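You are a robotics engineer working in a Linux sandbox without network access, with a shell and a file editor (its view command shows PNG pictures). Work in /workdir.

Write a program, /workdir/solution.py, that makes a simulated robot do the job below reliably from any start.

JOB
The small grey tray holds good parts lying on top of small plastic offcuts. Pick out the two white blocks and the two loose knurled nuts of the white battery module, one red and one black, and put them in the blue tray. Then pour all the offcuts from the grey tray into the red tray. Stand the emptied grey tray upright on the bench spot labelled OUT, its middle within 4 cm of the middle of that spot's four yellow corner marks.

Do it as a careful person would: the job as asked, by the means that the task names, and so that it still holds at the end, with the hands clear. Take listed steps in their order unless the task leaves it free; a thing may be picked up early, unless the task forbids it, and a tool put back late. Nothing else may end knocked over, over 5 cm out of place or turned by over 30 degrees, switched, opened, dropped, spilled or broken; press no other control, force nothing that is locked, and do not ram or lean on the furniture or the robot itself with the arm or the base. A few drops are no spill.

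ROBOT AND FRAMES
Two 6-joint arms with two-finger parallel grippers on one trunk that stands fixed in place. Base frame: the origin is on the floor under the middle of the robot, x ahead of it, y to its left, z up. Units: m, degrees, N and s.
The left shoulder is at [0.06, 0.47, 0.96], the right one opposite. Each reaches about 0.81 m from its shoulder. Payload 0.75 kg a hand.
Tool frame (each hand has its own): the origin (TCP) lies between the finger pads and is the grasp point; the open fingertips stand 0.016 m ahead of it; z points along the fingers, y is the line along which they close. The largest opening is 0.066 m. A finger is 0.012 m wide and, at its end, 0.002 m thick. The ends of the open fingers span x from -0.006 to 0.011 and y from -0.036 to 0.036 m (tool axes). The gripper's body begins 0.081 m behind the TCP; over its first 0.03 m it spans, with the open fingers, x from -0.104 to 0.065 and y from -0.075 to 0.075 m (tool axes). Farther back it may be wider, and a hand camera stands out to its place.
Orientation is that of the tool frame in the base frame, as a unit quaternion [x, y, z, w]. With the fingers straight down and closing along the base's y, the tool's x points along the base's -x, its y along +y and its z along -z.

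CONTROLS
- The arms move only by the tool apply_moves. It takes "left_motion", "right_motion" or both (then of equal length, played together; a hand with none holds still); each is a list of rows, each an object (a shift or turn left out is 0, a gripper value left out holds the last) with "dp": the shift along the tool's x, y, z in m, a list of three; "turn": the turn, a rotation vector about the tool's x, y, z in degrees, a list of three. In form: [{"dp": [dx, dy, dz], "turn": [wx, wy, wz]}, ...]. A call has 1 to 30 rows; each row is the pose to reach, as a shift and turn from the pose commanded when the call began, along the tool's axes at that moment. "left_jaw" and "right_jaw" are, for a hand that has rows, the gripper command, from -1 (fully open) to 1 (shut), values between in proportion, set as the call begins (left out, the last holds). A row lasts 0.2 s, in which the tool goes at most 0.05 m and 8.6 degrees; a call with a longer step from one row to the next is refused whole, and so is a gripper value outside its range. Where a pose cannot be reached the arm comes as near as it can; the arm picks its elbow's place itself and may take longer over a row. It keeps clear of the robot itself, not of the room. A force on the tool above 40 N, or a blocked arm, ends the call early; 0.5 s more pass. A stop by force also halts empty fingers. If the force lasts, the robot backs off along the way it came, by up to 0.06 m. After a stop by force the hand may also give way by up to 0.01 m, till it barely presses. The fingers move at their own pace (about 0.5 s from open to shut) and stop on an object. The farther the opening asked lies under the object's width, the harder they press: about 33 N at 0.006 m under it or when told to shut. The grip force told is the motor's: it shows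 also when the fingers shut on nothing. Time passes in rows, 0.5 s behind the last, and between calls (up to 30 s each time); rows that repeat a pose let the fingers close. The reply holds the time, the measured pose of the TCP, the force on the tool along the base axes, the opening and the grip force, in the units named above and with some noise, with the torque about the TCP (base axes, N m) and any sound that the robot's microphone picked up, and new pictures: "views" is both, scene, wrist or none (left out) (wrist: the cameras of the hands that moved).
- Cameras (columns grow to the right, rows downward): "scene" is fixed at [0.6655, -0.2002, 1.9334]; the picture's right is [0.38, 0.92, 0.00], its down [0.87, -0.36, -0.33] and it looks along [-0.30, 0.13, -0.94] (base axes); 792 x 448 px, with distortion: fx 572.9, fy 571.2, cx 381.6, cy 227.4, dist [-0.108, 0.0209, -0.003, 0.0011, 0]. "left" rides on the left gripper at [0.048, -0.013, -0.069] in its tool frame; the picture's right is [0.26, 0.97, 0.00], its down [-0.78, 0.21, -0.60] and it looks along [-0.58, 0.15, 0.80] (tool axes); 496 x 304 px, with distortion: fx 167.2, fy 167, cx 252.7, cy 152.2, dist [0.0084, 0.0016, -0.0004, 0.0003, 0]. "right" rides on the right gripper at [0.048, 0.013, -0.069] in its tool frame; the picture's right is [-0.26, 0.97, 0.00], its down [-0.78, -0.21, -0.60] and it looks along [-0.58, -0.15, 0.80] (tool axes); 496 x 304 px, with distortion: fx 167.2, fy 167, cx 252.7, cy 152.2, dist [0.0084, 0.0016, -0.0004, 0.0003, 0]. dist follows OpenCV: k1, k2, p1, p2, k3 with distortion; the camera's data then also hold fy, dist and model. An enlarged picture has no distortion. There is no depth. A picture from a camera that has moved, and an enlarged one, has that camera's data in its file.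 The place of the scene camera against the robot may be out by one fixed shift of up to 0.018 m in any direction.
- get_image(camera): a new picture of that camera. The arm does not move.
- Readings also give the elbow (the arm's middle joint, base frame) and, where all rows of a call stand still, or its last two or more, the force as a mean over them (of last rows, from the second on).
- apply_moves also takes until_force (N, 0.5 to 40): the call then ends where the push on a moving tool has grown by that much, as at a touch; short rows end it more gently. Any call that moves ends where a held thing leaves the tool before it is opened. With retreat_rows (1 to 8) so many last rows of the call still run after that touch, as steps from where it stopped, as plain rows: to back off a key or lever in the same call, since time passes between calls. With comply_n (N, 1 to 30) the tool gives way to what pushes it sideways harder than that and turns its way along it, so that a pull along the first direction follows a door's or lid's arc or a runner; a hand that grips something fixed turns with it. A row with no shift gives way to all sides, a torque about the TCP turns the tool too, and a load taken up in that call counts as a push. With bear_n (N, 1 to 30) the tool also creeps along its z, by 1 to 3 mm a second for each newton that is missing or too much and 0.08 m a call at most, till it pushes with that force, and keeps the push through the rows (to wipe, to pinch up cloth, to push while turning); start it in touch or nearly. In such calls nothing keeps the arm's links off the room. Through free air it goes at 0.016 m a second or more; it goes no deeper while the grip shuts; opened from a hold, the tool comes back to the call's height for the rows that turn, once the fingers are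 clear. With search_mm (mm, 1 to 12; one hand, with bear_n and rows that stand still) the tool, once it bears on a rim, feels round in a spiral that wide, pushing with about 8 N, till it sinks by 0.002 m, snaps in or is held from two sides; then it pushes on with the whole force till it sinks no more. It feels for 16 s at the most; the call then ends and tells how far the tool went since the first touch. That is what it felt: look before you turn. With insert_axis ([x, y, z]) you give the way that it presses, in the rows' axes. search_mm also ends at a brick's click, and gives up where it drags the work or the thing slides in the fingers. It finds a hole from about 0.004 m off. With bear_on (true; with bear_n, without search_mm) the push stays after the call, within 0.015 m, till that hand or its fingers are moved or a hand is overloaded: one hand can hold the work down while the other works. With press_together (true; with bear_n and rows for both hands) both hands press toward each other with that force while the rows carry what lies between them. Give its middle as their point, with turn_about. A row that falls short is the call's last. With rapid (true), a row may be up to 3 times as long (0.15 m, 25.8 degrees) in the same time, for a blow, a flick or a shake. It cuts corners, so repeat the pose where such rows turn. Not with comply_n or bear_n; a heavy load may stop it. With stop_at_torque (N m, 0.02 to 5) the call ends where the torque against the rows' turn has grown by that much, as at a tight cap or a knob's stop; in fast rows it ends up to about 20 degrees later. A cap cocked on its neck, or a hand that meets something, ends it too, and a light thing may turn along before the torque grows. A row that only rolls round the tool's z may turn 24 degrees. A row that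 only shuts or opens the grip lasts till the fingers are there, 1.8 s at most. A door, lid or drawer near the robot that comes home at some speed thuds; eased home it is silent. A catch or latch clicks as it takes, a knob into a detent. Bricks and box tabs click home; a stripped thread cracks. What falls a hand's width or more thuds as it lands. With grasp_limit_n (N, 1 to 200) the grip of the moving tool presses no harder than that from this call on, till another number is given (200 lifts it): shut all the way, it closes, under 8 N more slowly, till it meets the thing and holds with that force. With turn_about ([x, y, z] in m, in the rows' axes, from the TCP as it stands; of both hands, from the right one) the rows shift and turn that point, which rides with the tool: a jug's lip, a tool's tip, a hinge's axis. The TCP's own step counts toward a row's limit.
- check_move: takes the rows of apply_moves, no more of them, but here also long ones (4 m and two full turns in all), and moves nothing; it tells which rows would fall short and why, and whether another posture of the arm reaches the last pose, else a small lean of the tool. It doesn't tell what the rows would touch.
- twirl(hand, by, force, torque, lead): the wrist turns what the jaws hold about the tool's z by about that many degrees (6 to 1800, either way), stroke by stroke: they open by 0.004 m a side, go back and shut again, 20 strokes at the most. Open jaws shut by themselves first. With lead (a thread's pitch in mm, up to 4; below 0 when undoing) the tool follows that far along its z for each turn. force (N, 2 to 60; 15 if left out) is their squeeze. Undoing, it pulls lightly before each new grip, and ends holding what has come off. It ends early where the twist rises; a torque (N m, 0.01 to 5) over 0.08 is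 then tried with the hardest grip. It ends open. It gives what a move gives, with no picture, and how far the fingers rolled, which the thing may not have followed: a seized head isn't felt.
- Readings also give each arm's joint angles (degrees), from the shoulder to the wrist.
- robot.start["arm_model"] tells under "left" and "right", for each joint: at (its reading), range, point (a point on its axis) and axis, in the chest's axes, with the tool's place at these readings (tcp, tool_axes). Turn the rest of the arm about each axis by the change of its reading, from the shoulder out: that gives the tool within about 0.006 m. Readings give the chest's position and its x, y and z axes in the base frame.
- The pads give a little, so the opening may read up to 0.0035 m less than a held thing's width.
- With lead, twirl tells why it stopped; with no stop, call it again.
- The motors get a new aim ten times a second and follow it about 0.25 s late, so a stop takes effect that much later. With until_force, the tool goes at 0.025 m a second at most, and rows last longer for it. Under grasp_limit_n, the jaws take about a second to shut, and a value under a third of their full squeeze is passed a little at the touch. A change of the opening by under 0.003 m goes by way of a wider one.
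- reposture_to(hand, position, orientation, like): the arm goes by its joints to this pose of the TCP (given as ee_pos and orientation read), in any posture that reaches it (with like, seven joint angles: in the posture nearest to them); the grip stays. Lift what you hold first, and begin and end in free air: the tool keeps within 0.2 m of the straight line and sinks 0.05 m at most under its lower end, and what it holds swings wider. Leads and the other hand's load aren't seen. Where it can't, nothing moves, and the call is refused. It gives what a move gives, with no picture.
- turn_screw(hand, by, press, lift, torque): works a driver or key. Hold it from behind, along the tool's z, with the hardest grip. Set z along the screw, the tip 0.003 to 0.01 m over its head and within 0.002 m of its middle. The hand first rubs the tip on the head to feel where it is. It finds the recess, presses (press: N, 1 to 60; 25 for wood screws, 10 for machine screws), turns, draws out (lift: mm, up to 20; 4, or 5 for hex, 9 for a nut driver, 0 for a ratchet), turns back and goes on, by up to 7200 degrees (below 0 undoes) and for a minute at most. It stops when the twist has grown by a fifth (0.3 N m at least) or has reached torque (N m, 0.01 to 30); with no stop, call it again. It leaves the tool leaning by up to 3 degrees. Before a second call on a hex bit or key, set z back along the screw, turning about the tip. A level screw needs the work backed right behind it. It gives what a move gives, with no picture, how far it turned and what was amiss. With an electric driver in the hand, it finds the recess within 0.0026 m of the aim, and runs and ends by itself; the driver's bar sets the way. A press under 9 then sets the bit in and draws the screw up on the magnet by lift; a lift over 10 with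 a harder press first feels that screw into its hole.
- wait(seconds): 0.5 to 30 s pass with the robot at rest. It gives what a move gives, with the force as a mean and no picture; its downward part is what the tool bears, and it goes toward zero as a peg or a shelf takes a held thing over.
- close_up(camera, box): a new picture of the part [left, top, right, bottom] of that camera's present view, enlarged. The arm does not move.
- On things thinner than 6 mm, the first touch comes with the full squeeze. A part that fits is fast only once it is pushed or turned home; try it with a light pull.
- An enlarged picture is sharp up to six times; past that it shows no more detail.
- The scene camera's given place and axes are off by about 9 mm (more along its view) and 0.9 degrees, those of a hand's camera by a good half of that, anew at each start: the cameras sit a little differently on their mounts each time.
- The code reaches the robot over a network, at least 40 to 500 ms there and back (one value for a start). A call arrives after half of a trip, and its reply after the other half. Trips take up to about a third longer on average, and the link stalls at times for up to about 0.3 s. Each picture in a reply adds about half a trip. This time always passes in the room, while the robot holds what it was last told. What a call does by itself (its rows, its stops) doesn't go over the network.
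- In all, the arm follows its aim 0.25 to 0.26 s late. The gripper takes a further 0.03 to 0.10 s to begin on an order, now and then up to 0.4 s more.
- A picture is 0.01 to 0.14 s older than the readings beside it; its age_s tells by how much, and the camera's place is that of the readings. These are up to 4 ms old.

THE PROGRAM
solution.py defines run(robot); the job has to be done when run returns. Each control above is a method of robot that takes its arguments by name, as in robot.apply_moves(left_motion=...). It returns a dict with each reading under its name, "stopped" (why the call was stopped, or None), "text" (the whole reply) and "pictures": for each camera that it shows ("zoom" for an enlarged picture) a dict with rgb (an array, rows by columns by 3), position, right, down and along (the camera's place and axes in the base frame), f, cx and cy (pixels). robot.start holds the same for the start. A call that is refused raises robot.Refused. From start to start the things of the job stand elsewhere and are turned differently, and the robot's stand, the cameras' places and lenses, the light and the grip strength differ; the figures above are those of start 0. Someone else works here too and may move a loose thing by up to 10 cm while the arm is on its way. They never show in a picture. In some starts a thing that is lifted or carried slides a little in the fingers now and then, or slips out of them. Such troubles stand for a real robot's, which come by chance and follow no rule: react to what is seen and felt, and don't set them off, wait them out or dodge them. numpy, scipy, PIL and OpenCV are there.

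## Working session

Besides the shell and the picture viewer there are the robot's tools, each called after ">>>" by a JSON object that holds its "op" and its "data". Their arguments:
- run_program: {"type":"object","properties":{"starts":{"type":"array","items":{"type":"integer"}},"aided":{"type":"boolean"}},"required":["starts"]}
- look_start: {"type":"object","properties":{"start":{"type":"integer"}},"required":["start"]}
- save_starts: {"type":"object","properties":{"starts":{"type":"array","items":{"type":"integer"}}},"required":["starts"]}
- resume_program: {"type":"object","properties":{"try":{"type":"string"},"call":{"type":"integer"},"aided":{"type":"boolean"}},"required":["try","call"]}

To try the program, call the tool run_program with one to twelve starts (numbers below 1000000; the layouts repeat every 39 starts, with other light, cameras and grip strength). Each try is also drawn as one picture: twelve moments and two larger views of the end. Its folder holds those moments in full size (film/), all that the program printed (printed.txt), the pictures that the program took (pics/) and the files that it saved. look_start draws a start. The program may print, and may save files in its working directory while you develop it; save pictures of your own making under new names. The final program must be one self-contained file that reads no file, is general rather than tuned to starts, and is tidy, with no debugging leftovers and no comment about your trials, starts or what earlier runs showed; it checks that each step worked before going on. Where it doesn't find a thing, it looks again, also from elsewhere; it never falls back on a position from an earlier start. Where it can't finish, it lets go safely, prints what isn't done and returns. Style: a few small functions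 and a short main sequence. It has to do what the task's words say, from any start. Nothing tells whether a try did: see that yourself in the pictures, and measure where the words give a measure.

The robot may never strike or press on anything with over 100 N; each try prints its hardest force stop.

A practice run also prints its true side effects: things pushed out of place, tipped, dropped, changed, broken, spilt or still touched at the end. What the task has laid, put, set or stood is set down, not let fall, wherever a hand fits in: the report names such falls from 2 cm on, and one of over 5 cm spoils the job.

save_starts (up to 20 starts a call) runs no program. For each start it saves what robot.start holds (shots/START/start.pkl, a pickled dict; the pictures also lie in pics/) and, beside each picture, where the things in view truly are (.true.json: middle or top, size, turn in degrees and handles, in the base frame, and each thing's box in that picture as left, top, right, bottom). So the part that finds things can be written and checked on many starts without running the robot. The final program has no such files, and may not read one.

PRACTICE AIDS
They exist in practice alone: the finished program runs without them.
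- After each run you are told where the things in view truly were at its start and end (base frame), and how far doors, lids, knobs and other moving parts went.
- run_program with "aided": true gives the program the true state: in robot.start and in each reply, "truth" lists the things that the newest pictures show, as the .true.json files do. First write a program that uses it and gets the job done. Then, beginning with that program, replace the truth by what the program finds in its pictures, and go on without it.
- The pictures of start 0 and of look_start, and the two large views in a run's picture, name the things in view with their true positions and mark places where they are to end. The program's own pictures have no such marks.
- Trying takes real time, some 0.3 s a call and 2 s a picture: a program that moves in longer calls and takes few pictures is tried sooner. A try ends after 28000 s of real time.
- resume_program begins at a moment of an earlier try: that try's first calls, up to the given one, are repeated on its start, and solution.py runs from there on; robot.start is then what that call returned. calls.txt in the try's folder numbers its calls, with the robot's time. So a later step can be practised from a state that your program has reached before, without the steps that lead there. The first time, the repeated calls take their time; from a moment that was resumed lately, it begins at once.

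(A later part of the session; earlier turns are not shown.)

>>> {"op": "run_program", "data": {"starts": [151,152,153,154,155,156,157,158,159,160,161,162]}}

```text
start 151: the program ran to its end; ended at 202 s after 117 calls; force stops 0; side effects: none; picture: runs/042_start151/film.png
truly, at the start (base frame, m): spacer block middle [0.42, 0.066, 0.9], turned 90.0 degrees; busbar tray top [0.439, -0.128, 0.884], turned -112.0 degrees; spacer block middle [0.42, 0.135, 0.898], turned 89.0 degrees; knurled terminal nut middle [0.436, 0.098, 0.894], turned 89.0 degrees; knurled terminal nut middle [0.404, 0.099, 0.894], turned 92.0 degrees; scrap tray middle [0.42, 0.1, 0.9], turned 90.0 degrees; reject tray middle [0.398, 0.447, 0.9], turned 118.0 degrees; plastic offcut middle [0.435, 0.075, 0.887], turned 90.0 degrees; plastic offcut middle [0.435, 0.12, 0.887], turned 110.0 degrees; plastic offcut middle [0.405, 0.075, 0.887], turned 130.0 degrees; plastic offcut middle [0.405, 0.12, 0.887], turned 150.0 degrees; outfeed spot top [0.64, 0.13, 0.88], turned 90.0 degrees; knurled terminal nut middle [0.604, 0.4, 0.946], turned -87.0 degrees; sponge middle [0.6, -0.375, 0.896]; battery module middle [0.6, 0.47, 0.913], turned -87.0 degrees
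truly, at the end (base frame, m): spacer block middle [0.493, -0.077, 0.894], turned 131.0 degrees; busbar tray top [0.439, -0.128, 0.884], turned -112.0 degrees; spacer block middle [0.443, -0.083, 0.893], turned 124.0 degrees; knurled terminal nut middle [0.409, -0.112, 0.891], turned 32.0 degrees; knurled terminal nut middle [0.389, -0.162, 0.891], turned 30.0 degrees; scrap tray middle [0.641, 0.138, 0.9], turned 91.0 degrees; reject tray middle [0.398, 0.447, 0.9], turned 118.0 degrees; plastic offcut middle [0.464, 0.366, 0.887], turned 109.0 degrees; plastic offcut middle [0.402, 0.393, 0.887], turned -103.0 degrees; plastic offcut middle [0.347, 0.41, 0.895], turned -148.0 degrees; plastic offcut middle [0.425, 0.381, 0.887], turned -179.0 degrees; outfeed spot top [0.64, 0.13, 0.88], turned 90.0 degrees; knurled terminal nut middle [0.596, 0.54, 0.946], turned -87.0 degrees
truly, parts that move: test button slides from 0 (shut) to 3 (open) mm: -0 at the start, -0 to -0 on the way, -0 at the end; probe switch turns from 0 (shut) to 90 (open) degrees: 0 at the start, 0 to 0 on the way, 0 at the end; emergency stop button slides from 0 (shut) to 8 (open) mm: 0 at the start, 0 to 0 on the way, 0 at the end; right clamp arm turns from 0 (shut) to 85 (open) degrees: 0 at the start, 0 to 0 on the way, 0 at the end; test range dial turns from 0 (shut) to 90 (open) degrees: 0 at the start, 0 to 0 on the way, 0 at the end

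start 152: the program ran to its end; ended at 215 s after 116 calls; force stops 0; side effects: none; picture: runs/042_start152/film.png
truly, at the start (base frame, m): spacer block middle [0.37, 0.116, 0.9], turned 90.0 degrees; busbar tray top [0.332, -0.123, 0.884], turned 104.0 degrees; spacer block middle [0.37, 0.185, 0.898], turned 89.0 degrees; knurled terminal nut middle [0.386, 0.148, 0.894], turned 89.0 degrees; knurled terminal nut middle [0.354, 0.149, 0.894], turned 92.0 degrees; scrap tray middle [0.37, 0.15, 0.9], turned 90.0 degrees; reject tray middle [0.4, 0.468, 0.9], turned -93.0 degrees; plastic offcut middle [0.385, 0.125, 0.887], turned 90.0 degrees; plastic offcut middle [0.385, 0.17, 0.887], turned 110.0 degrees; plastic offcut middle [0.355, 0.125, 0.887], turned 130.0 degrees; plastic offcut middle [0.355, 0.17, 0.887], turned 150.0 degrees; outfeed spot top [0.59, 0.18, 0.88], turned 90.0 degrees; sponge middle [0.55, -0.325, 0.896]; knurled terminal nut middle [0.554, 0.45, 0.946], turned -87.0 degrees; busbar tray middle [0.332, -0.123, 0.89], turned 104.0 degrees
truly, at the end (base frame, m): spacer block middle [0.347, -0.077, 0.894], turned 118.0 degrees; busbar tray top [0.332, -0.123, 0.884], turned 104.0 degrees; spacer block middle [0.323, -0.194, 0.893], turned 114.0 degrees; knurled terminal nut middle [0.32, -0.04, 0.891], turned 30.0 degrees; knurled terminal nut middle [0.278, -0.061, 0.891], turned 25.0 degrees; scrap tray middle [0.58, 0.199, 0.9], turned 90.0 degrees; reject tray middle [0.4, 0.468, 0.9], turned -93.0 degrees; plastic offcut middle [0.385, 0.412, 0.887], turned 105.0 degrees; plastic offcut middle [0.342, 0.391, 0.887], turned -97.0 degrees; plastic offcut middle [0.331, 0.362, 0.887], turned 65.0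 degrees; plastic offcut middle [0.359, 0.393, 0.887], turned 97.0 degrees; outfeed spot top [0.59, 0.18, 0.88], turned 90.0 degrees; knurled terminal nut middle [0.546, 0.59, 0.946], turned -87.0 degrees; battery module middle [0.55, 0.52, 0.913], turned -87.0 degrees; knurled terminal nut middle [0.554, 0.45, 0.946], turned -87.0 degrees
truly, parts that move: test button slides from 0 (shut) to 3 (open) mm: -0 at the start, -0 to -0 on the way, -0 at the end; probe switch turns from 0 (shut) to 90 (open) degrees: 0 at the start, 0 to 0 on the way, 0 at the end; test range dial turns from 0 (shut) to 90 (open) degrees: 0 at the start, 0 to 0 on the way, 0 at the end; emergency stop button slides from 0 (shut) to 8 (open) mm: 0 at the start, 0 to 0 on the way, 0 at the end

start 153: the program ran to its end; ended at 184 s after 119 calls; force stops 0; side effects: none; picture: runs/042_start153/film.png
truly, at the start (base frame, m): spacer block middle [0.47, 0.116, 0.9], turned 90.0 degrees; busbar tray top [0.448, -0.132, 0.884], turned -106.0 degrees; spacer block middle [0.47, 0.185, 0.898], turned 89.0 degrees; knurled terminal nut middle [0.486, 0.148, 0.894], turned 89.0 degrees; knurled terminal nut middle [0.454, 0.149, 0.894], turned 92.0 degrees; scrap tray middle [0.47, 0.15, 0.9], turned 90.0 degrees; reject tray middle [0.462, 0.417, 0.9], turned -67.0 degrees; plastic offcut middle [0.485, 0.125, 0.887], turned 90.0 degrees; plastic offcut middle [0.485, 0.17, 0.887], turned 110.0 degrees; plastic offcut middle [0.455, 0.125, 0.887], turned 130.0 degrees; plastic offcut middle [0.455, 0.17, 0.887], turned 150.0 degrees; outfeed spot top [0.69, 0.18, 0.88], turned 90.0 degrees
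truly, at the end (base frame, m): spacer block middle [0.496, -0.08, 0.894], turned 141.0 degrees; busbar tray top [0.448, -0.132, 0.884], turned -107.0 degrees; spacer block middle [0.452, -0.097, 0.893], turned 123.0 degrees; knurled terminal nut middle [0.414, -0.122, 0.891], turned 39.0 degrees; knurled terminal nut middle [0.441, -0.049, 0.891], turned 42.0 degrees; scrap tray middle [0.687, 0.185, 0.9], turned 80.0 degrees; reject tray middle [0.462, 0.417, 0.9], turned -68.0 degrees; plastic offcut middle [0.512, 0.446, 0.891], turned 37.0 degrees; plastic offcut middle [0.407, 0.524, 0.887], turned -165.0 degrees; plastic offcut middle [0.416, 0.505, 0.887], turned -177.0 degrees; plastic offcut middle [0.484, 0.514, 0.887], turned -40.0 degrees; outfeed spot top [0.69, 0.18, 0.88], turned 90.0 degrees; knurled terminal nut middle [0.646, 0.59, 0.946], turned -87.0 degrees
truly, parts that move: test button slides from 0 (shut) to 3 (open) mm: -0 at the start, -0 to -0 on the way, -0 at the end; probe switch turns from 0 (shut) to 90 (open) degrees: 0 at the start, 0 to 0 on the way, 0 at the end; test range dial turns from 0 (shut) to 90 (open) degrees: 0 at the start, 0 to 0 on the way, 0 at the end; right clamp arm turns from 0 (shut) to 85 (open) degrees: 0 at the start, 0 to 0 on the way, 0 at the end; emergency stop button slides from 0 (shut) to 8 (open) mm: 0 at the start, 0 to 0 on the way, 0 at the end

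start 154: the program ran to its end; ended at 175 s after 116 calls; force stops 0; side effects: none; picture: runs/042_start154/film.png
truly, at the start (base frame, m): spacer block middle [0.37, -0.284, 0.9], turned 90.0 degrees; busbar tray top [0.366, -0.463, 0.884], turned -51.0 degrees; spacer block middle [0.37, -0.215, 0.898], turned 89.0 degrees; knurled terminal nut middle [0.386, -0.252, 0.894], turned 89.0 degrees; knurled terminal nut middle [0.354, -0.251, 0.894], turned 92.0 degrees; scrap tray middle [0.37, -0.25, 0.9], turned 90.0 degrees; reject tray middle [0.365, 0.059, 0.9], turned -86.0 degrees; plastic offcut middle [0.385, -0.275, 0.887], turned 90.0 degrees; plastic offcut middle [0.385, -0.23, 0.887], turned 110.0 degrees; plastic offcut middle [0.355, -0.275, 0.887], turned 130.0 degrees; plastic offcut middle [0.355, -0.23, 0.887], turned 150.0 degrees; outfeed spot top [0.59, -0.22, 0.88], turned 90.0 degrees; busbar tray middle [0.366, -0.463, 0.89], turned -51.0 degrees; marker pen middle [0.499, 0.6, 0.889], turned 92.0 degrees; index card middle [0.56, 0.59, 0.881], turned -88.0 degrees; battery module middle [0.544, -0.534, 0.913], turned 90.0 degrees
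truly, at the end (base frame, m): spacer block middle [0.385, -0.425, 0.894], turned 5.0 degrees; busbar tray top [0.366, -0.463, 0.884], turned -51.0 degrees; spacer block middle [0.359, -0.385, 0.893], turned 15.0 degrees; knurled terminal nut middle [0.34, -0.446, 0.891], turned 97.0 degrees; knurled terminal nut middle [0.314, -0.408, 0.891], turned 112.0 degrees; scrap tray middle [0.59, -0.221, 0.9], turned 90.0 degrees; reject tray middle [0.365, 0.059, 0.9], turned -86.0 degrees; plastic offcut middle [0.35, 0.089, 0.887], turned 158.0 degrees; plastic offcut middle [0.395, 0.014, 0.887], turned -58.0 degrees; plastic offcut middle [0.341, 0.062, 0.887], turned -57.0 degrees; plastic offcut middle [0.387, 0.067, 0.887], turned -106.0 degrees; outfeed spot top [0.59, -0.22, 0.88], turned 90.0 degrees; busbar tray middle [0.366, -0.463, 0.89], turned -51.0 degrees; marker pen middle [0.499, 0.6, 0.889], turned 92.0 degrees; battery module middle [0.544, -0.534, 0.913], turned 90.0 degrees; sponge middle [0.55, -0.725, 0.896]
truly, parts that move: test button slides from 0 (shut) to 3 (open) mm: -0 at the start, -0 to -0 on the way, -0 at the end; probe switch turns from 0 (shut) to 90 (open) degrees: 0 at the start, 0 to 0 on the way, 0 at the end; right clamp arm turns from 0 (shut) to 85 (open) degrees: 0 at the start, 0 to 0 on the way, 0 at the end

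start 155: the program ran to its end; ended at 278 s after 146 calls; force stops 0; side effects: none; picture: runs/042_start155/film.png
truly, at the start (base frame, m): spacer block middle [0.37, -0.084, 0.9], turned 90.0 degrees; busbar tray top [0.356, -0.221, 0.884], turned -169.0 degrees; spacer block middle [0.37, -0.015, 0.898], turned 89.0 degrees; knurled terminal nut middle [0.386, -0.052, 0.894], turned 89.0 degrees; knurled terminal nut middle [0.354, -0.051, 0.894], turned 92.0 degrees; scrap tray middle [0.37, -0.05, 0.9], turned 90.0 degrees; reject tray middle [0.338, 0.144, 0.9], turned 175.0 degrees; plastic offcut middle [0.385, -0.075, 0.887], turned 90.0 degrees; plastic offcut middle [0.385, -0.03, 0.887], turned 110.0 degrees; plastic offcut middle [0.355, -0.075, 0.887], turned 130.0 degrees; plastic offcut middle [0.355, -0.03, 0.887], turned 150.0 degrees; outfeed spot top [0.59, -0.02, 0.88], turned 90.0 degrees; busbar tray middle [0.356, -0.221, 0.89], turned -169.0 degrees; knurled terminal nut middle [0.546, 0.39, 0.946], turned -87.0 degrees; battery module middle [0.55, 0.32, 0.913], turned -87.0 degrees; knurled terminal nut middle [0.554, 0.25, 0.946], turned -87.0 degrees
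truly, at the end (base frame, m): spacer block middle [0.413, -0.171, 0.894], turned 43.0 degrees; busbar tray top [0.356, -0.221, 0.884], turned -169.0 degrees; spacer block middle [0.382, -0.203, 0.893], turned 43.0 degrees; knurled terminal nut middle [0.336, -0.183, 0.891], turned 139.0 degrees; knurled terminal nut middle [0.291, -0.199, 0.891], turned 144.0 degrees; scrap tray middle [0.598, -0.007, 0.9], turned 81.0 degrees; reject tray middle [0.338, 0.144, 0.9], turned 175.0 degrees; plastic offcut middle [0.408, 0.164, 0.887], turned 117.0 degrees; plastic offcut middle [0.24, 0.155, 0.887], turned 143.0 degrees; plastic offcut middle [0.4, 0.089, 0.895], turned 95.0 degrees; plastic offcut middle [0.351, 0.196, 0.891], turned 127.0 degrees; outfeed spot top [0.59, -0.02, 0.88], turned 90.0 degrees; sponge middle [0.55, -0.525, 0.896]; knurled terminal nut middle [0.546, 0.39, 0.946], turned -87.0 degrees
truly, parts that move: test button slides from 0 (shut) to 3 (open) mm: -0 at the start, -0 to -0 on the way, -0 at the end; probe switch turns from 0 (shut) to 90 (open) degrees: 0 at the start, 0 to 0 on the way, 0 at the end; right clamp arm turns from 0 (shut) to 85 (open) degrees: 0 at the start, 0 to 0 on the way, 0 at the end

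start 156: the program ran to its end; ended at 154 s after 117 calls; force stops 0; side effects: none; picture: runs/042_start156/film.png
truly, at the start (base frame, m): spacer block middle [0.47, 0.116, 0.9], turned 90.0 degrees; busbar tray top [0.444, -0.067, 0.884], turned 48.0 degrees; spacer block middle [0.47, 0.185, 0.898], turned 89.0 degrees; knurled terminal nut middle [0.486, 0.148, 0.894], turned 89.0 degrees; knurled terminal nut middle [0.454, 0.149, 0.894], turned 92.0 degrees; scrap tray middle [0.47, 0.15, 0.9], turned 90.0 degrees; reject tray middle [0.446, 0.347, 0.9], turned -175.0 degrees; plastic offcut middle [0.485, 0.125, 0.887], turned 90.0 degrees; plastic offcut middle [0.485, 0.17, 0.887], turned 110.0 degrees; plastic offcut middle [0.455, 0.125, 0.887], turned 130.0 degrees; plastic offcut middle [0.455, 0.17, 0.887], turned 150.0 degrees; outfeed spot top [0.69, 0.18, 0.88], turned 90.0 degrees; knurled terminal nut middle [0.654, 0.45, 0.946], turned -87.0 degrees
truly, at the end (base frame, m): spacer block middle [0.49, -0.015, 0.894], turned 131.0 degrees; busbar tray top [0.445, -0.069, 0.884], turned 48.0 degrees; spacer block middle [0.458, -0.048, 0.893], turned 126.0 degrees; knurled terminal nut middle [0.428, -0.008, 0.891], turned 39.0 degrees; knurled terminal nut middle [0.463, 0.025, 0.891], turned 52.0 degrees; scrap tray middle [0.689, 0.169, 0.9], turned 80.0 degrees; reject tray middle [0.446, 0.347, 0.9], turned -175.0 degrees; plastic offcut middle [0.395, 0.36, 0.887], turned -45.0 degrees; plastic offcut middle [0.483, 0.37, 0.89], turned -128.0 degrees; plastic offcut middle [0.5, 0.382, 0.887], turned 154.0 degrees; plastic offcut middle [0.498, 0.35, 0.887], turned 100.0 degrees; outfeed spot top [0.69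, 0.18, 0.88], turned 90.0 degrees; knurled terminal nut middle [0.646, 0.59, 0.946], turned -87.0 degrees
truly, parts that move: test button slides from 0 (shut) to 3 (open) mm: -0 at the start, -0 to -0 on the way, -0 at the end; probe switch turns from 0 (shut) to 90 (open) degrees: 0 at the start, 0 to 0 on the way, 0 at the end; right clamp arm turns from 0 (shut) to 85 (open) degrees: 0 at the start, 0 to 0 on the way, 0 at the end

start 157: the program ran to its end; ended at 207 s after 122 calls; force stops 0; side effects: none; picture: runs/042_start157/film.png
truly, at the start (base frame, m): spacer block middle [0.42, 0.066, 0.9], turned 90.0 degrees; busbar tray top [0.439, -0.156, 0.884], turned 168.0 degrees; spacer block middle [0.42, 0.135, 0.898], turned 89.0 degrees; knurled terminal nut middle [0.436, 0.098, 0.894], turned 89.0 degrees; knurled terminal nut middle [0.404, 0.099, 0.894], turned 92.0 degrees; scrap tray middle [0.42, 0.1, 0.9], turned 90.0 degrees; reject tray middle [0.423, 0.409, 0.9], turned 91.0 degrees; plastic offcut middle [0.435, 0.075, 0.887], turned 90.0 degrees; plastic offcut middle [0.435, 0.12, 0.887], turned 110.0 degrees; plastic offcut middle [0.405, 0.075, 0.887], turned 130.0 degrees; plastic offcut middle [0.405, 0.12, 0.887], turned 150.0 degrees; outfeed spot top [0.64, 0.13, 0.88], turned 90.0 degrees; sponge middle [0.6, -0.375, 0.896]; knurled terminal nut middle [0.604, 0.4, 0.946], turned -87.0 degrees; busbar tray middle [0.439, -0.156, 0.89], turned 168.0 degrees
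truly, at the end (base frame, m): spacer block middle [0.453, -0.122, 0.894], turned 124.0 degrees; busbar tray top [0.439, -0.156, 0.884], turned 168.0 degrees; spacer block middle [0.419, -0.176, 0.893], turned 119.0 degrees; knurled terminal nut middle [0.382, -0.178, 0.891], turned 34.0 degrees; knurled terminal nut middle [0.369, -0.138, 0.891], turned 22.0 degrees; scrap tray middle [0.642, 0.132, 0.9], turned 91.0 degrees; reject tray middle [0.423, 0.409, 0.9], turned 91.0 degrees; plastic offcut middle [0.477, 0.321, 0.891], turned 56.0 degrees; plastic offcut middle [0.355, 0.391, 0.887], turned 166.0 degrees; plastic offcut middle [0.375, 0.347, 0.891], turned 22.0 degrees; plastic offcut middle [0.406, 0.363, 0.887], turned 17.0 degrees; outfeed spot top [0.64, 0.13, 0.88], turned 90.0 degrees; knurled terminal nut middle [0.596, 0.54, 0.946], turned -87.0 degrees; battery module middle [0.6, 0.47, 0.913], turned -87.0 degrees
truly, parts that move: test button slides from 0 (shut) to 3 (open) mm: -0 at the start, -0 to -0 on the way, -0 at the end; probe switch turns from 0 (shut) to 90 (open) degrees: 0 at the start, 0 to 0 on the way, 0 at the end; emergency stop button slides from 0 (shut) to 8 (open) mm: 0 at the start, 0 to 0 on the way, 0 at the end; test range dial turns from 0 (shut) to 90 (open) degrees: 0 at the start, 0 to 0 on the way, 0 at the end

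start 158: the program ran to its end; ended at 195 s after 123 calls; force stops 0; side effects: none; picture: runs/042_start158/film.png
truly, at the start (base frame, m): spacer block middle [0.42, 0.066, 0.9], turned 90.0 degrees; busbar tray top [0.426, -0.153, 0.884], turned -45.0 degrees; spacer block middle [0.42, 0.135, 0.898], turned 89.0 degrees; knurled terminal nut middle [0.436, 0.098, 0.894], turned 89.0 degrees; knurled terminal nut middle [0.404, 0.099, 0.894], turned 92.0 degrees; scrap tray middle [0.42, 0.1, 0.9], turned 90.0 degrees; reject tray middle [0.419, 0.333, 0.9], turned 82.0 degrees; plastic offcut middle [0.435, 0.075, 0.887], turned 90.0 degrees; plastic offcut middle [0.435, 0.12, 0.887], turned 110.0 degrees; plastic offcut middle [0.405, 0.075, 0.887], turned 130.0 degrees; plastic offcut middle [0.405, 0.12, 0.887], turned 150.0 degrees; outfeed spot top [0.64, 0.13, 0.88], turned 90.0 degrees; sponge middle [0.6, -0.375, 0.896]; busbar tray middle [0.426, -0.153, 0.89], turned -45.0 degrees; knurled terminal nut middle [0.604, 0.4, 0.946], turned -87.0 degrees
truly, at the end (base frame, m): spacer block middle [0.438, -0.111, 0.894], turned 131.0 degrees; busbar tray top [0.426, -0.153, 0.884], turned -45.0 degrees; spacer block middle [0.379, -0.13, 0.893], turned 116.0 degrees; knurled terminal nut middle [0.338, -0.128, 0.891], turned 38.0 degrees; knurled terminal nut middle [0.401, -0.077, 0.891], turned 48.0 degrees; scrap tray middle [0.645, 0.128, 0.9], turned 81.0 degrees; reject tray middle [0.419, 0.333, 0.9], turned 82.0 degrees; plastic offcut middle [0.404, 0.384, 0.887], turned -32.0 degrees; plastic offcut middle [0.438, 0.31, 0.891], turned 169.0 degrees; plastic offcut middle [0.359, 0.324, 0.887], turned -144.0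 degrees; plastic offcut middle [0.401, 0.328, 0.887], turned 156.0 degrees; outfeed spot top [0.64, 0.13, 0.88], turned 90.0 degrees; knurled terminal nut middle [0.596, 0.54, 0.946], turned -87.0 degrees
truly, parts that move: test button slides from 0 (shut) to 3 (open) mm: -0 at the start, -0 to -0 on the way, -0 at the end; probe switch turns from 0 (shut) to 90 (open) degrees: 0 at the start, 0 to 0 on the way, 0 at the end; emergency stop button slides from 0 (shut) to 8 (open) mm: 0 at the start, 0 to 0 on the way, 0 at the end; test range dial turns from 0 (shut) to 90 (open) degrees: 0 at the start, 0 to 0 on the way, 0 at the end; right clamp arm turns from 0 (shut) to 85 (open) degrees: 0 at the start, 0 to 0 on the way, 0 at the end

start 159: the program ran to its end; ended at 173 s after 116 calls; force stops 0; side effects: none; picture: runs/042_start159/film.png
truly, at the start (base frame, m): spacer block middle [0.42, -0.134, 0.9], turned 90.0 degrees; busbar tray top [0.413, -0.44, 0.884], turned 91.0 degrees; spacer block middle [0.42, -0.065, 0.898], turned 89.0 degrees; knurled terminal nut middle [0.436, -0.102, 0.894], turned 89.0 degrees; knurled terminal nut middle [0.404, -0.101, 0.894], turned 92.0 degrees; scrap tray middle [0.42, -0.1, 0.9], turned 90.0 degrees; reject tray middle [0.421, 0.259, 0.9], turned -88.0 degrees; plastic offcut middle [0.435, -0.125, 0.887], turned 90.0 degrees; plastic offcut middle [0.435, -0.08, 0.887], turned 110.0 degrees; plastic offcut middle [0.405, -0.125, 0.887], turned 130.0 degrees; plastic offcut middle [0.405, -0.08, 0.887], turned 150.0 degrees; outfeed spot top [0.64, -0.07, 0.88], turned 90.0 degrees; busbar tray middle [0.413, -0.44, 0.89], turned 91.0 degrees; knurled terminal nut middle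 [0.596, 0.34, 0.946], turned -87.0 degrees; battery module middle [0.6, 0.27, 0.913], turned -87.0 degrees
truly, at the end (base frame, m): spacer block middle [0.449, -0.363, 0.894], turned 13.0 degrees; busbar tray top [0.413, -0.44, 0.884], turned 91.0 degrees; spacer block middle [0.452, -0.41, 0.893], turned 7.0 degrees; knurled terminal nut middle [0.404, -0.41, 0.891], turned 99.0 degrees; knurled terminal nut middle [0.382, -0.371, 0.891], turned 105.0 degrees; scrap tray middle [0.657, -0.069, 0.9], turned 120.0 degrees; reject tray middle [0.421, 0.259, 0.9], turned -88.0 degrees; plastic offcut middle [0.42, 0.271, 0.887], turned 49.0 degrees; plastic offcut middle [0.414, 0.206, 0.887], turned -129.0 degrees; plastic offcut middle [0.379, 0.265, 0.887], turned 108.0 degrees; plastic offcut middle [0.356, 0.146, 0.892], turned -153.0 degrees; outfeed spot top [0.64, -0.07, 0.88], turned 90.0 degrees; busbar tray middle [0.413, -0.44, 0.89], turned 91.0 degrees; marker pen middle [0.549, 0.75, 0.889], turned 92.0 degrees; sponge middle [0.6, -0.575, 0.896]
truly, parts that move: probe switch turns from 0 (shut) to 90 (open) degrees: 0 at the start, 0 to 0 on the way, 0 at the end; test button slides from 0 (shut) to 3 (open) mm: -0 at the start, -0 to -0 on the way, -0 at the end; right clamp arm turns from 0 (shut) to 85 (open) degrees: 0 at the start, 0 to 0 on the way, 0 at the end

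start 160: the program ran to its end; ended at 168 s after 119 calls; force stops 0; side effects: none; picture: runs/042_start160/film.png
truly, at the start (base frame, m): spacer block middle [0.47, 0.116, 0.9], turned 90.0 degrees; busbar tray top [0.507, -0.096, 0.884], turned 47.0 degrees; spacer block middle [0.47, 0.185, 0.898], turned 89.0 degrees; knurled terminal nut middle [0.486, 0.148, 0.894], turned 89.0 degrees; knurled terminal nut middle [0.454, 0.149, 0.894], turned 92.0 degrees; scrap tray middle [0.47, 0.15, 0.9], turned 90.0 degrees; reject tray middle [0.424, 0.398, 0.9], turned -73.0 degrees; plastic offcut middle [0.485, 0.125, 0.887], turned 90.0 degrees; plastic offcut middle [0.485, 0.17, 0.887], turned 110.0 degrees; plastic offcut middle [0.455, 0.125, 0.887], turned 130.0 degrees; plastic offcut middle [0.455, 0.17, 0.887], turned 150.0 degrees; outfeed spot top [0.69, 0.18, 0.88], turned 90.0 degrees
truly, at the end (base frame, m): spacer block middle [0.549, -0.039, 0.894], turned 128.0 degrees; busbar tray top [0.507, -0.096, 0.884], turned 47.0 degrees; spacer block middle [0.436, -0.109, 0.893], turned 125.0 degrees; knurled terminal nut middle [0.48, -0.071, 0.891], turned 49.0 degrees; knurled terminal nut middle [0.5, -0.038, 0.891], turned 53.0 degrees; scrap tray middle [0.692, 0.187, 0.9], turned 81.0 degrees; reject tray middle [0.424, 0.398, 0.9], turned -73.0 degrees; plastic offcut middle [0.409, 0.474, 0.887], turned -110.0 degrees; plastic offcut middle [0.468, 0.381, 0.887], turned 104.0 degrees; plastic offcut middle [0.446, 0.466, 0.887], turned 106.0 degrees; plastic offcut middle [0.353, 0.446, 0.887], turned 33.0 degrees; outfeed spot top [0.69, 0.18, 0.88], turned 90.0 degrees
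truly, parts that move: test button slides from 0 (shut) to 3 (open) mm: -0 at the start, -0 to -0 on the way, -0 at the end; probe switch turns from 0 (shut) to 90 (open) degrees: 0 at the start, 0 to 0 on the way, 0 at the end; tester power switch turns from 0 (shut) to 90 (open) degrees: 90 at the start, 90 to 90 on the way, 90 at the end; right clamp arm turns from 0 (shut) to 85 (open) degrees: 0 at the start, 0 to 0 on the way, 0 at the end

start 161: the program ran to its end; ended at 177 s after 118 calls; force stops 0; side effects: none; picture: runs/042_start161/film.png
truly, at the start (base frame, m): spacer block middle [0.47, 0.116, 0.9], turned 90.0 degrees; busbar tray top [0.456, -0.131, 0.884], turned -142.0 degrees; spacer block middle [0.47, 0.185, 0.898], turned 89.0 degrees; knurled terminal nut middle [0.486, 0.148, 0.894], turned 89.0 degrees; knurled terminal nut middle [0.454, 0.149, 0.894], turned 92.0 degrees; scrap tray middle [0.47, 0.15, 0.9], turned 90.0 degrees; reject tray middle [0.436, 0.412, 0.9], turned 114.0 degrees; plastic offcut middle [0.485, 0.125, 0.887], turned 90.0 degrees; plastic offcut middle [0.485, 0.17, 0.887], turned 110.0 degrees; plastic offcut middle [0.455, 0.125, 0.887], turned 130.0 degrees; plastic offcut middle [0.455, 0.17, 0.887], turned 150.0 degrees; outfeed spot top [0.69, 0.18, 0.88], turned 90.0 degrees
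truly, at the end (base frame, m): spacer block middle [0.501, -0.081, 0.894], turned 133.0 degrees; busbar tray top [0.456, -0.131, 0.884], turned -142.0 degrees; spacer block middle [0.461, -0.099, 0.893], turned 122.0 degrees; knurled terminal nut middle [0.427, -0.126, 0.891], turned 38.0 degrees; knurled terminal nut middle [0.387, -0.145, 0.891], turned 28.0 degrees; scrap tray middle [0.687, 0.181, 0.9], turned 91.0 degrees; reject tray middle [0.436, 0.412, 0.9], turned 114.0 degrees; plastic offcut middle [0.45, 0.437, 0.887], turned 123.0 degrees; plastic offcut middle [0.481, 0.428, 0.887], turned -19.0 degrees; plastic offcut middle [0.496, 0.313, 0.887], turned -165.0 degrees; plastic offcut middle [0.516, 0.346, 0.887], turned -60.0 degrees; outfeed spot top [0.69, 0.18, 0.88], turned 90.0 degrees
truly, parts that move: test button slides from 0 (shut) to 3 (open) mm: -0 at the start, -0 to -0 on the way, -0 at the end; probe switch turns from 0 (shut) to 90 (open) degrees: 0 at the start, 0 to 0 on the way, 0 at the end; emergency stop button slides from 0 (shut) to 8 (open) mm: 0 at the start, 0 to 0 on the way, 0 at the end; test range dial turns from 0 (shut) to 90 (open) degrees: 0 at the start, 0 to 0 on the way, 0 at the end

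start 162: the program ran to its end; ended at 167 s after 118 calls; force stops 0; side effects: none; picture: runs/042_start162/film.png
truly, at the start (base frame, m): spacer block middle [0.42, 0.066, 0.9], turned 90.0 degrees; busbar tray top [0.354, -0.155, 0.884], turned 89.0 degrees; spacer block middle [0.42, 0.135, 0.898], turned 89.0 degrees; knurled terminal nut middle [0.436, 0.098, 0.894], turned 89.0 degrees; knurled terminal nut middle [0.404, 0.099, 0.894], turned 92.0 degrees; scrap tray middle [0.42, 0.1, 0.9], turned 90.0 degrees; reject tray middle [0.428, 0.339, 0.9], turned 82.0 degrees; plastic offcut middle [0.435, 0.075, 0.887], turned 90.0 degrees; plastic offcut middle [0.435, 0.12, 0.887], turned 110.0 degrees; plastic offcut middle [0.405, 0.075, 0.887], turned 130.0 degrees; plastic offcut middle [0.405, 0.12, 0.887], turned 150.0 degrees; outfeed spot top [0.64, 0.13, 0.88], turned 90.0 degrees; sponge middle [0.6, -0.375, 0.896]; busbar tray middle [0.354, -0.155, 0.89], turned 89.0 degrees
truly, at the end (base frame, m): spacer block middle [0.391, -0.109, 0.894], turned 121.0 degrees; busbar tray top [0.354, -0.155, 0.884], turned 89.0 degrees; spacer block middle [0.355, -0.139, 0.893], turned 120.0 degrees; knurled terminal nut middle [0.327, -0.102, 0.891], turned 36.0 degrees; knurled terminal nut middle [0.369, -0.073, 0.891], turned 41.0 degrees; scrap tray middle [0.638, 0.125, 0.9], turned 81.0 degrees; reject tray middle [0.428, 0.339, 0.9], turned 82.0 degrees; plastic offcut middle [0.475, 0.416, 0.887], turned -17.0 degrees; plastic offcut middle [0.424, 0.328, 0.887], turned -93.0 degrees; plastic offcut middle [0.411, 0.394, 0.887], turned -144.0 degrees; plastic offcut middle [0.429, 0.367, 0.887], turned -104.0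 degrees; outfeed spot top [0.64, 0.13, 0.88], turned 90.0 degrees; knurled terminal nut middle [0.596, 0.54, 0.946], turned -87.0 degrees
truly, parts that move: test button slides from 0 (shut) to 3 (open) mm: -0 at the start, -0 to -0 on the way, -0 at the end; probe switch turns from 0 (shut) to 90 (open) degrees: 0 at the start, 0 to 0 on the way, 0 at the end; emergency stop button slides from 0 (shut) to 8 (open) mm: 0 at the start, 0 to 0 on the way, 0 at the end; test range dial turns from 0 (shut) to 90 (open) degrees: 0 at the start, 0 to 0 on the way, 0 at the end; right clamp arm turns from 0 (shut) to 85 (open) degrees: 0 at the start, 0 to 0 on the way, 0 at the end
```

```bash
cd /workdir; sed -n 480,900p dev/main.py
```

```text
                                 np.r_[shifts[score.mean(1).argmax()], 0, 0, 0],
                                 np.diag(np.repeat([0.02, 0.5], 3) ** -2.0), (5, 3, 2, 2, 2), 0.08)
    return mount(x) if matched.mean() > 0.6 else None


# ---------------------------------------------------------------- the arm

class Arm:
    """One arm, moved to true poses: it allows for its joints' lag and for errors in their readings."""

    def __init__(self, robot, side):
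        self.robot, self.side, self.sign = robot, side, 1 if side == "left" else -1
        self.shoulder = np.array([0.06, 0.47 * self.sign, 0.96])
        self.mirror = np.array([-self.sign, 1, 1, -self.sign, 1, -self.sign])
        self.offsets, self.doubt = np.zeros(6), None
        self.lag, self.way = LAG.copy(), np.ones(6, int)
        self.rest = pose(self.shoulder + (0.19, 0.15 * self.sign, 0.19), aim(38 * self.sign))
        self.mount = None
        # The thing in the fingers as it lay when gripped, its pose and points in the tool frame, its width.
        self.held = self.hold = self.load = self.width = None
        self.note(robot.start)
        self.aimed = self.joints - LAG.mean(0)

    def forward(self, q):
        upper, lower = [spin(q[0]) @ pitch(a) for a in (q[1] + ELBOW_BEND, q[1] + q[2])]
        axes = lower @ spin(q[3]) @ pitch(q[4]) @ spin(q[5])
        return pose(self.shoulder + UPPER_ARM * upper[:, 2] + FOREARM * lower[:, 2] + HAND * axes[:, 2], axes)

    def inverse(self, tool, like=(0, 0, 0, 0, 60, 0)):
        wrist = tool[:3, 3] - HAND * tool[:3, 2] - self.shoulder
        span, like = np.linalg.norm(wrist), np.array(like[3:])
        angle = lambda a, b, c: np.degrees(np.arccos(np.clip((a * a + b * b - c * c) / (2 * a * b), -1, 1)))
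        lean = np.degrees(np.arccos(wrist[2] / span)) - angle(UPPER_ARM, span, FOREARM)
        bend = 180 - angle(UPPER_ARM, FOREARM, span)
        rest = (spin(bearing(wrist)) @ pitch(lean + bend)).T @ tool[:3, :3]
        euler = np.array([bearing(rest[:, 2]), np.degrees(np.arccos(rest[2, 2].clip(-1, 1))),
                          bearing(rest[2] * (-1, 1, 0))])
        change = min(wrap(euler - like), wrap(euler * (1, -1, 1) + (180, 0, 180) - like),
                     key=lambda c: abs(c).sum())
        return np.r_[bearing(wrist), lean - ELBOW_BEND, bend + ELBOW_BEND, like + change]

    def trace(self, path, like=None, slack=0, jerk=30):
        """The joint angles along a path, or None if it is out of reach or jerks the wrist round."""
        angles = []
        for tool in path:
            q = self.inverse(tool) if like is None else self.inverse(tool, like)
            if (q < LIMITS[0] - slack * SLACK[0]).any() or (q > LIMITS[1] + slack * SLACK[1]).any():
                return None
            if angles and abs(q - like).max() > jerk:
                return None
            angles.append(like := q)
        return angles

    def reaches(self, *poses):
        return all(self.trace([tool]) for tool in poses)

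    def easiest(self, poses):
        """The first pose within reach that leaves the elbow well bent, else the last one within reach."""
        choice = None
        for tool in poses:
            if angles := self.trace([tool]):
                choice = tool
                if angles[0][2] > EASY_ELBOW:
                    break
        return choice

    def outward(self, place):
        return bearing(place - self.shoulder)

    def leaned(self, tool, angle):
        """A pose with its fingers swung towards the shoulder by an angle."""
        return pose(tool[:3, 3], turn(spin(self.outward(tool[:3, 3]))[:, 1], angle) @ tool[:3, :3])

    def note(self, reply):
        self.reply, self.opening = reply, reply[f"{self.side}_width"]
        self.read = pose(reply[f"{self.side}_ee_pos"],
                         Rotation.from_quat(reply[f"{self.side}_orientation"]).as_matrix())
        self.joints = self.inverse(self.read, np.delete(reply[f"{self.side}_joint angles"], 2) * self.mirror)

    @property
    def angles(self):
        return self.joints + self.offsets

    @property
    def tool(self):
        return self.forward(self.angles)

    @property
    def astray(self):
        """Whether the robot has changed the commanded pose that the next rows would start from."""
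        return "out of reach" in self.reply["text"] or abs(self.joints - self.aimed - LAG.mean(0)).max() > 4.5

    def order(self, control, **arguments):
        try:
            self.note(control(**arguments))
        except self.robot.Refused as refusal:
            raise Trouble(f"a move is refused: {refusal}")

    def jump(self, tool, like=None):
        """Go through free air by the joints; this also fixes the pose that later rows start from."""
        q = (self.inverse(tool) if like is None else self.inverse(tool, like)) - self.offsets
        way = (q > self.joints).astype(int)
        aimed = q - self.lag[way, range(6)]
        target = self.forward(aimed)
        self.order(self.robot.reposture_to, hand=self.side, position=target[:3, 3].tolist(),
                   orientation=Rotation.from_matrix(target[:3, :3]).as_quat().tolist(),
                   like=np.insert(aimed * self.mirror, 2, 0).tolist())
        self.way, self.aimed = way, aimed

    def commands(self, path):
        """The aims that bring the lagging joints along a path of true joint angles."""
        extreme, aims = self.joints, []
        bias = (self.joints - self.aimed - self.lag[self.way, range(6)]).clip(-0.8, 0.8)
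        for q in np.subtract(path, self.offsets):
            onward = (q - extreme) * (2 * self.way - 1)
            self.way = np.where(onward < -0.12, 1 - self.way, self.way)
            extreme = np.where((onward > 0) | (onward < -0.12), q, extreme)
            aims.append(q - self.lag[self.way, range(6)] - bias * np.exp(-abs(q - self.joints) / 10))
        return aims

    def play(self, path, opening=None):
        """Send commanded poses as rows, in as many calls as it takes. Tells whether all were played."""
        jaw = {} if opening is None else {f"{self.side}_jaw": 1 - 2 * min(opening, JAW) / JAW}
        for first in range(0, len(path), 16):
            start, rows = self.forward(self.aimed), path[first:first + 16]
            motion = [dict(zip(("dp", "turn"), (v.tolist() for v in difference(start, row)))) for row in rows]
            self.order(self.robot.apply_moves, **{f"{self.side}_motion": motion}, **jaw)
            stopped, self.aimed = self.reply["stopped"], self.inverse(rows[-1], self.angles)
            if stopped:
                self.jump(raised(self.tool, 0.015), self.angles)
            if self.held and not self.holds():
                raise Trouble(f"the {self.held.name} has slipped out")
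            if stopped:
                return False
        return True

    def move(self, *poses, opening=None, step=0.03, angle=6.5):
        for attempt in range(3):
            if self.astray:
                self.jump(raised(self.tool, 0.015), self.angles)
            line = straight([self.tool, *poses], step / (1 + attempt), angle / (1 + attempt))
            path = self.trace(line, self.angles, slack=2, jerk=50)
            if path is None:
                raise Trouble("a move is out of reach")
            aims = [self.forward(q) for q in (self.aimed, *self.commands(path))]
            if self.play(straight(aims, 0.048, 7.2), opening):
                surprise = (self.joints - self.aimed - self.lag[self.way, range(6)]).clip(-0.8, 0.8)
                self.lag[self.way, range(6)] += 0.25 * surprise
                self.lag = self.lag.clip(LAG - 1.2, LAG + 1.2)
                return
            # With the elbow nearly straight, friction alone can read as a stopping force.
            if self.angles[2] > EASY_ELBOW + 8:
                break
            poses = line[np.argmin([abs(q - self.angles).sum() for q in path]):]
        raise Trouble("a move was stopped")

    def lower(self, tool):
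        """Come down on a pose slowly, taking out the last error just above it."""
        self.move(raised(tool, 0.007), step=0.012)
        if self.tool[2, 3] > tool[2, 3] + 0.019:
            raise Trouble("something is in the way of the fingers")
        self.move(tool, step=0.005)

    def grip(self, opening):
        if not self.play([self.forward(self.aimed)] * 2, opening):
            raise Trouble("the fingers were stopped")

    def grasp(self, thing, least, most):
        """Shut the fingers, and check by their opening that they hold the thing."""
        self.grip(0)
        if not least < self.opening < most:
            raise Trouble(f"the fingers have not closed on the {thing.name}")
        self.held, self.hold, self.width = thing, np.linalg.inv(self.tool) @ thing.frame, self.opening
        self.load = moved(self.hold, thing.corners())

    def holds(self):
        return self.held is not None and self.opening > 0.5 * self.width

    def overlook(self, place, distance, heading):
        """Put the hand camera this far from a place, leaning the hand no more than reach asks for."""
        ahead = np.array([0.048 - 0.26 * distance, 0, 0.966 * distance - 0.069])
        tool = self.easiest(self.leaned(pose(place, aim(heading)), -lean) @ pose(-ahead, np.eye(3))
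                            for lean in range(0, 61, 5))
        if tool is None:
            raise Trouble("the place is too far to look at")
        return tool

    def view(self, points=None):
        """A new picture from the hand, enlarged around the points if any, without fingers and load."""
        if points is None:
            picture = self.robot.get_image(camera=self.side)["pictures"][self.side]
        else:
            box = View(self.robot.start["pictures"][self.side], self.tool @ self.mount).zoom_box(points)
            picture = self.robot.close_up(camera=self.side, box=box)["pictures"]["zoom"]
        view = View(picture, self.tool @ self.mount)
        for own in (fingers(self.opening, [1]), fingers(self.opening, [-1]), self.load):
            if own is not None:
                view.hide(moved(self.tool, own))
        return view

    def calibrate(self):
        """Find the camera's mount; the brighter of two views leaves only the fingers dark."""
        before = self.robot.start["pictures"][self.side]["rgb"]
        picture = self.robot.get_image(camera=self.side)["pictures"][self.side]
        given = np.linalg.inv(self.read) @ camera_of(picture)
        self.mount = fit_mount(View({**picture, "rgb": np.maximum(before, picture["rgb"])}, given), self.opening)
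        if self.mount is None:
            raise Trouble("the fingers' outline is not clear in the hand camera")
        levers = np.transpose([self.forward(self.joints + d)[:3, 3] - self.read[:3, 3] for d in np.eye(6)])
        self.doubt = np.linalg.inv(np.eye(6) / 1.6 ** 2 + levers.T @ levers / 0.005 ** 2)

    def fit_tray(self, view, tray, leeway, reaches):
        """Fit the tray's place and the joints' offsets to its outline. Returns the tray or None."""
        hull = tray.hull()
        frame = lambda x: pose((*x[6:8], BENCH), spin(x[8]))
        camera = lambda x: np.linalg.inv(frame(x)) @ self.forward(self.joints + x[:6]) @ self.mount

        def model(near):
            segments = silhouette(hull, camera(near)[:3, 3])
            return lambda x: view.pixels(segments, camera(x))

        information = np.diag(np.r_[np.zeros(6), (leeway * np.array([1, 1, 500])) ** -2])
        information[:6, :6] = np.linalg.inv(self.doubt + np.eye(6) * 0.12 ** 2)
        cue, least = ("olive", 0.008) if tray.kind == "grey" else (tray.kind, 0.2)
        start = np.r_[self.offsets, tray.place[:2], tray.yaw]
        x, information, matched, seen = fit_edges(view.cue(cue), model, start, information, reaches, least)
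        if matched.sum() < max(8, 0.65 * seen.sum()) or apart(x[6:8], tray.place[:2]) > 3 * leeway:
            return None
        self.offsets, self.doubt = x[:6], np.linalg.inv(information)[:6, :6]
        view.camera = self.tool @ self.mount
        return Box(tray.kind, x[6:8], x[8])


# ---------------------------------------------------------------- the bench

class Bench:
    """What is known of the things on the bench, and how much room they leave."""

    def __init__(self, robot):
        self.robot, self.shift = robot, np.zeros(3)
        self.trays, self.spot, self.clutter, self.first_view = {}, None, None, None
        self.sorted, self.dropped_at, self.taken, self.delivered = [], [], Counter(), Counter()
        self.poured, self.setbacks, self.failed_grasps = False, 0, []

    def view(self, points=None):
        """A new picture from the scene camera, enlarged around the points if any."""
        corrected = lambda picture: View(picture, pose(self.shift, np.eye(3)) @ camera_of(picture))
        if points is None:
            return corrected(self.robot.get_image(camera="scene")["pictures"]["scene"])
        box = corrected(self.robot.start["pictures"]["scene"]).zoom_box(points)
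        return corrected(self.robot.close_up(camera="scene", box=box)["pictures"]["zoom"])

    def discover(self, view):
        """Search a whole view for the trays and the spot. Tells whether all are known now."""
        for kind in set(TRAYS) - set(self.trays):
            bonus = (lambda places: red_speck_near(view, places)) if kind == "grey" else None
            if tray := find_tray(view, kind, *TRAY_AREA, bonus=bonus):
                self.trays[kind] = tray
        if self.spot is None:
            self.spot = find_spot(view, (0.6, 0), (0.25, 0.6))
        return len(self.trays) == 3 and self.spot is not None

    def look_for(self, kind):
        """Where the scene camera shows a tray now; the known tray itself if it has not left its place."""
        old = self.trays[kind]
        near = lambda places: 0.1 * (apart(places, old.place) < 0.022) - 0.3 * apart(places, old.place)
        new = find_tray(self.view(), kind, *TRAY_AREA, old.yaw, near) or old
        return new if apart(new.place, old.place) > 0.022 or abs(new.yaw - old.yaw) > 12 else old

    def look_for_spill(self):
        """The places where the scene camera shows small things that were not on the bench at first."""
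        view = self.view()
        for tray in [find_tray(view, kind, old.place, 0.12, old.yaw) or old for kind, old in self.trays.items()]:
            view.hide(moved(tray.frame, tray.corners()), 9)
        return new_specks(view, self.first_view)

    def map_clutter(self, view):
        """Map the distance to the robot's base and to all large outlines beyond the trays."""
        places = grid((0.5, 0), (0.5, 1.0), 0.004, BENCH)
        for tray in self.trays.values():
            view.hide(moved(tray.frame, tray.corners()))
        image = view.at(view.log, places)
        unseen = cv2.dilate(np.isnan(image[..., 0]).astype("u1"), disc(7)) > 0
        edges = cv2.Canny((np.nan_to_num(image) * 45).astype("u1"), 14, 24) * ~unseen
        edges[places[..., 0] < np.mean([tray.place[0] for tray in self.trays.values()]) + 0.04] = 0
        edges[cv2.dilate((view.at(view.cue("yellow"), places) > 0.15).astype("u1"), disc(5)) > 0] = 0
        _, labels, stats, _ = cv2.connectedComponentsWithStats(cv2.dilate(edges, disc(5)))
        solid = (edges > 0) & (stats[labels, 2:4].max(-1) > 21) | (places[..., 0] < 0.17)
        self.clutter = cv2.distanceTransform((~solid).astype("u1"), cv2.DIST_L2, 5) * 0.004

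    def to_clutter(self, points):
        cells = np.round(((points - self.shift)[..., :2] - (0, -1.0)) / 0.004).astype(int).clip(0, (250, 500))
        return self.clutter[cells[..., 0], cells[..., 1]]

    def sorted_parts(self):
        blue = self.trays["blue"]
        return [Box(kind, moved(blue.frame, place), blue.yaw + yaw, FLOOR) for kind, place, yaw in self.sorted]

    def note_sorted(self, parts):
        blue = self.trays["blue"]
        self.sorted = [(part.kind, moved(np.linalg.inv(blue.frame), part.place), part.yaw - blue.yaw)
                       for part in parts]

    def note_left(self, thing):
        """Note where the hand has left a thing, or lost it."""
        self.dropped_at.append(thing.place)
        if thing.kind == "grey":
            self.trays["grey"] = thing
        elif self.tray_at(thing.place) is self.trays["blue"]:
            self.note_sorted([*self.sorted_parts(), thing])

    def tray_at(self, place):
        return next((tray for tray in self.trays.values() if tray.outside(place) < 0), None)

    def room(self, tool, opening, boxes, within=None):
        """The least gap between the hand and the clutter or these boxes.

        The fingers may go into any tray; below its rim they must not leave the one that they are within.
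        """
        tips = fingers(opening)
        points = moved(tool, np.r_[tips, BODY])
        gaps = np.maximum(self.to_clutter(points), points[:, 2] - CLUTTER_TOP)
        for box in boxes:
            aside = box.outside(points)
            if box.kind in TRAYS:
                inside = -aside[:len(tips)] - WALL
                aside[:len(tips)] = inside if box is within else np.maximum(aside[:len(tips)], inside)
            gaps = np.minimum(gaps, np.maximum(aside, points[:, 2] - box.top))
        return min(gaps[:len(tips)].min(), gaps[len(tips):].min() - 0.003)

    def flying(self, tool, load, margin=0.014):
        """The lowest pose above or below this one in which hand and load clear all that is under them."""
        points = moved(tool, np.r_[BODY, load])
        ground = np.where(self.to_clutter(points) < 0.02, CLUTTER_TOP, BENCH + 0.006)
        for box in (*self.trays.values(), *self.sorted_parts()):
            ground = np.maximum(ground, box.top * (box.outside(points) < 0.022))
        return raised(tool, (ground + margin - points[:, 2]).max())

    def route(self, path, load, extra):
        """These poses, raised into an arch that clears all under it, with an extra that fades near its end."""
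        extras = [extra * min(1, apart(tool[:3, 3], path[-1][:3, 3]) / 0.1) for tool in path]
        heights = np.maximum([height_of(tool) for tool in path],
                             np.add([height_of(self.flying(tool, load)) for tool in path], extras))
        for _ in range(300):
            heights[1:-1] = np.maximum(heights[1:-1], (heights[2:] + heights[:-2]) / 2)
        return [raised(tool, height - tool[2, 3]) for tool, height in zip(path, heights)]


# ---------------------------------------------------------------- plans

def best(options):
    """The last item of the option whose first item, its cost, is least; None without options."""
    return min(options, key=lambda option: option[0], default=(None,))[-1]


def plan_grasp(bench, arm, part, others):
    """The pose, opening and width to take a part with; where room is short, the fingers may brush past."""
    block, tray, options = part.kind == "block", bench.tray_at(part.place), []
    # A hand that must lean to reach the blue tray grasps leaning, so that the part comes down flatter.
    lean = np.interp(apart(bench.trays["blue"].place, arm.shoulder), (0.6 if block else 0.7, 0.76), (0, 25))
    headings = bench.trays["grey"].yaw + np.arange(0, 360, 15) if part.round else part.yaw + np.arange(0, 360, 90)
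    for heading, tilt, off in product(headings, range(-30, 41, 10), (0, 0.004, -0.004)):
        axes, swing = aim(heading, tilt), abs(wrap(heading - arm.outward(part.place)))
        touch = part.place + spin(heading) @ (off, 0, 0.0015 + part.size[2] / 2)
        tool = pose(touch - axes @ (PAD - UP * 0.004), axes)
        if swing > 120 or not arm.reaches(tool, raised(tool, 0.05)):
            continue
        width = part.size[int(abs(wrap(heading - part.yaw, 180)) < 45)]
        failures = sum(failed[:3, 1] @ tool[:3, 1] > 0.9 for failed in bench.failed_grasps)
        cost = (0.00015 if block else 0.00005) * abs(tilt - lean) + 5e-6 * swing
        cost += 0.1 * width + 0.6 * abs(off) + 0.002 * failures
        for spare in (0.0025, 0.004, 0.0055, 0.007):
            room = min(spare, bench.room(tool, width + 2 * spare, [*bench.trays.values(), *others], tray))
            if room > -0.004:
                options.append((cost - room - 0.1 * spare, (tool, width + 2 * spare, width)))
    return best(options)


def rest_at(bench, arm, tray, place, others=(), gap=0):
    """The most upright pose that rests the load at this place of a tray's floor, if there is room."""
    lowest = np.r_[arm.load, fingers(arm.opening)[:4] + UP * 0.002]
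    leans = [aim(arm.outward(place), tilt) for tilt in range(0, 51, 5)]
    tools = [pose(place - axes @ arm.load.mean(0), axes) for axes in leans]
    tool = arm.easiest(raised(tool, FLOOR + 0.002 - moved(tool, lowest)[:, 2].min()) for tool in tools)
    if tool is None or not arm.trace([bench.flying(tool, lowest, 0.022)], slack=1):
        return None
    load = moved(tool, arm.load)
    fits = tray.outside(load).max() < -WALL - 0.005 and all(part.outside(load).min() > gap for part in others)
    room = bench.room(tool, arm.opening + RELEASE, [*bench.trays.values(), *others], tray)
    return tool if fits and room > 0.002 else None


def pack(patches, shoulder):
    """As many of the (place, pose) patches as can take a part each, the outermost first."""
    middle, packed = np.mean([place for place, _ in patches], 0), []
    for place, tool in sorted(patches, key=lambda patch: -2 * apart(patch[0], shoulder) - apart(patch[0], middle)):
        if all(apart(place, other) > 0.042 for other, _ in packed):
            packed.append((place, tool))
    return packed


def plan_drop(bench, arm, to_come):
    """The pose that sets the load in the blue tray, as near at hand as leaves room for the parts to come."""
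    blue, others = bench.trays["blue"], bench.sorted_parts()
    spacing = lambda place: min([0.046, *(apart(place, part.place) for part in others)])
    effort = lambda place: (apart(place, bench.trays["grey"].place) + 3 * max(0.55, apart(place, arm.shoulder))
                            + 6 * max(-0.04, blue.outside(place)) - 6 * spacing(place))
    places = moved(blue.frame, grid((0, 0), np.divide(blue.size[:2], 2) - 0.022, 0.0075, 0).reshape(-1, 3))
    for gap, tilt in ((0.012, 42), (0.005, 42), (0.005, 90)):
        free = []
        for place in sorted(places, key=effort):
            tool = rest_at(bench, arm, blue, place, others, gap)
            if tool is not None and tilt_of(tool @ arm.hold) < tilt:
                free.append((place, tool))
                if len(packed := pack(free, arm.shoulder)) > to_come:
                    return packed[0][1]
    if free:
        return packed[0][1]
    crowded = (rest_at(bench, arm, blue, place) for place in sorted(places, key=spacing, reverse=True))
    return next((tool for tool in crowded if tool is not None), None)
```

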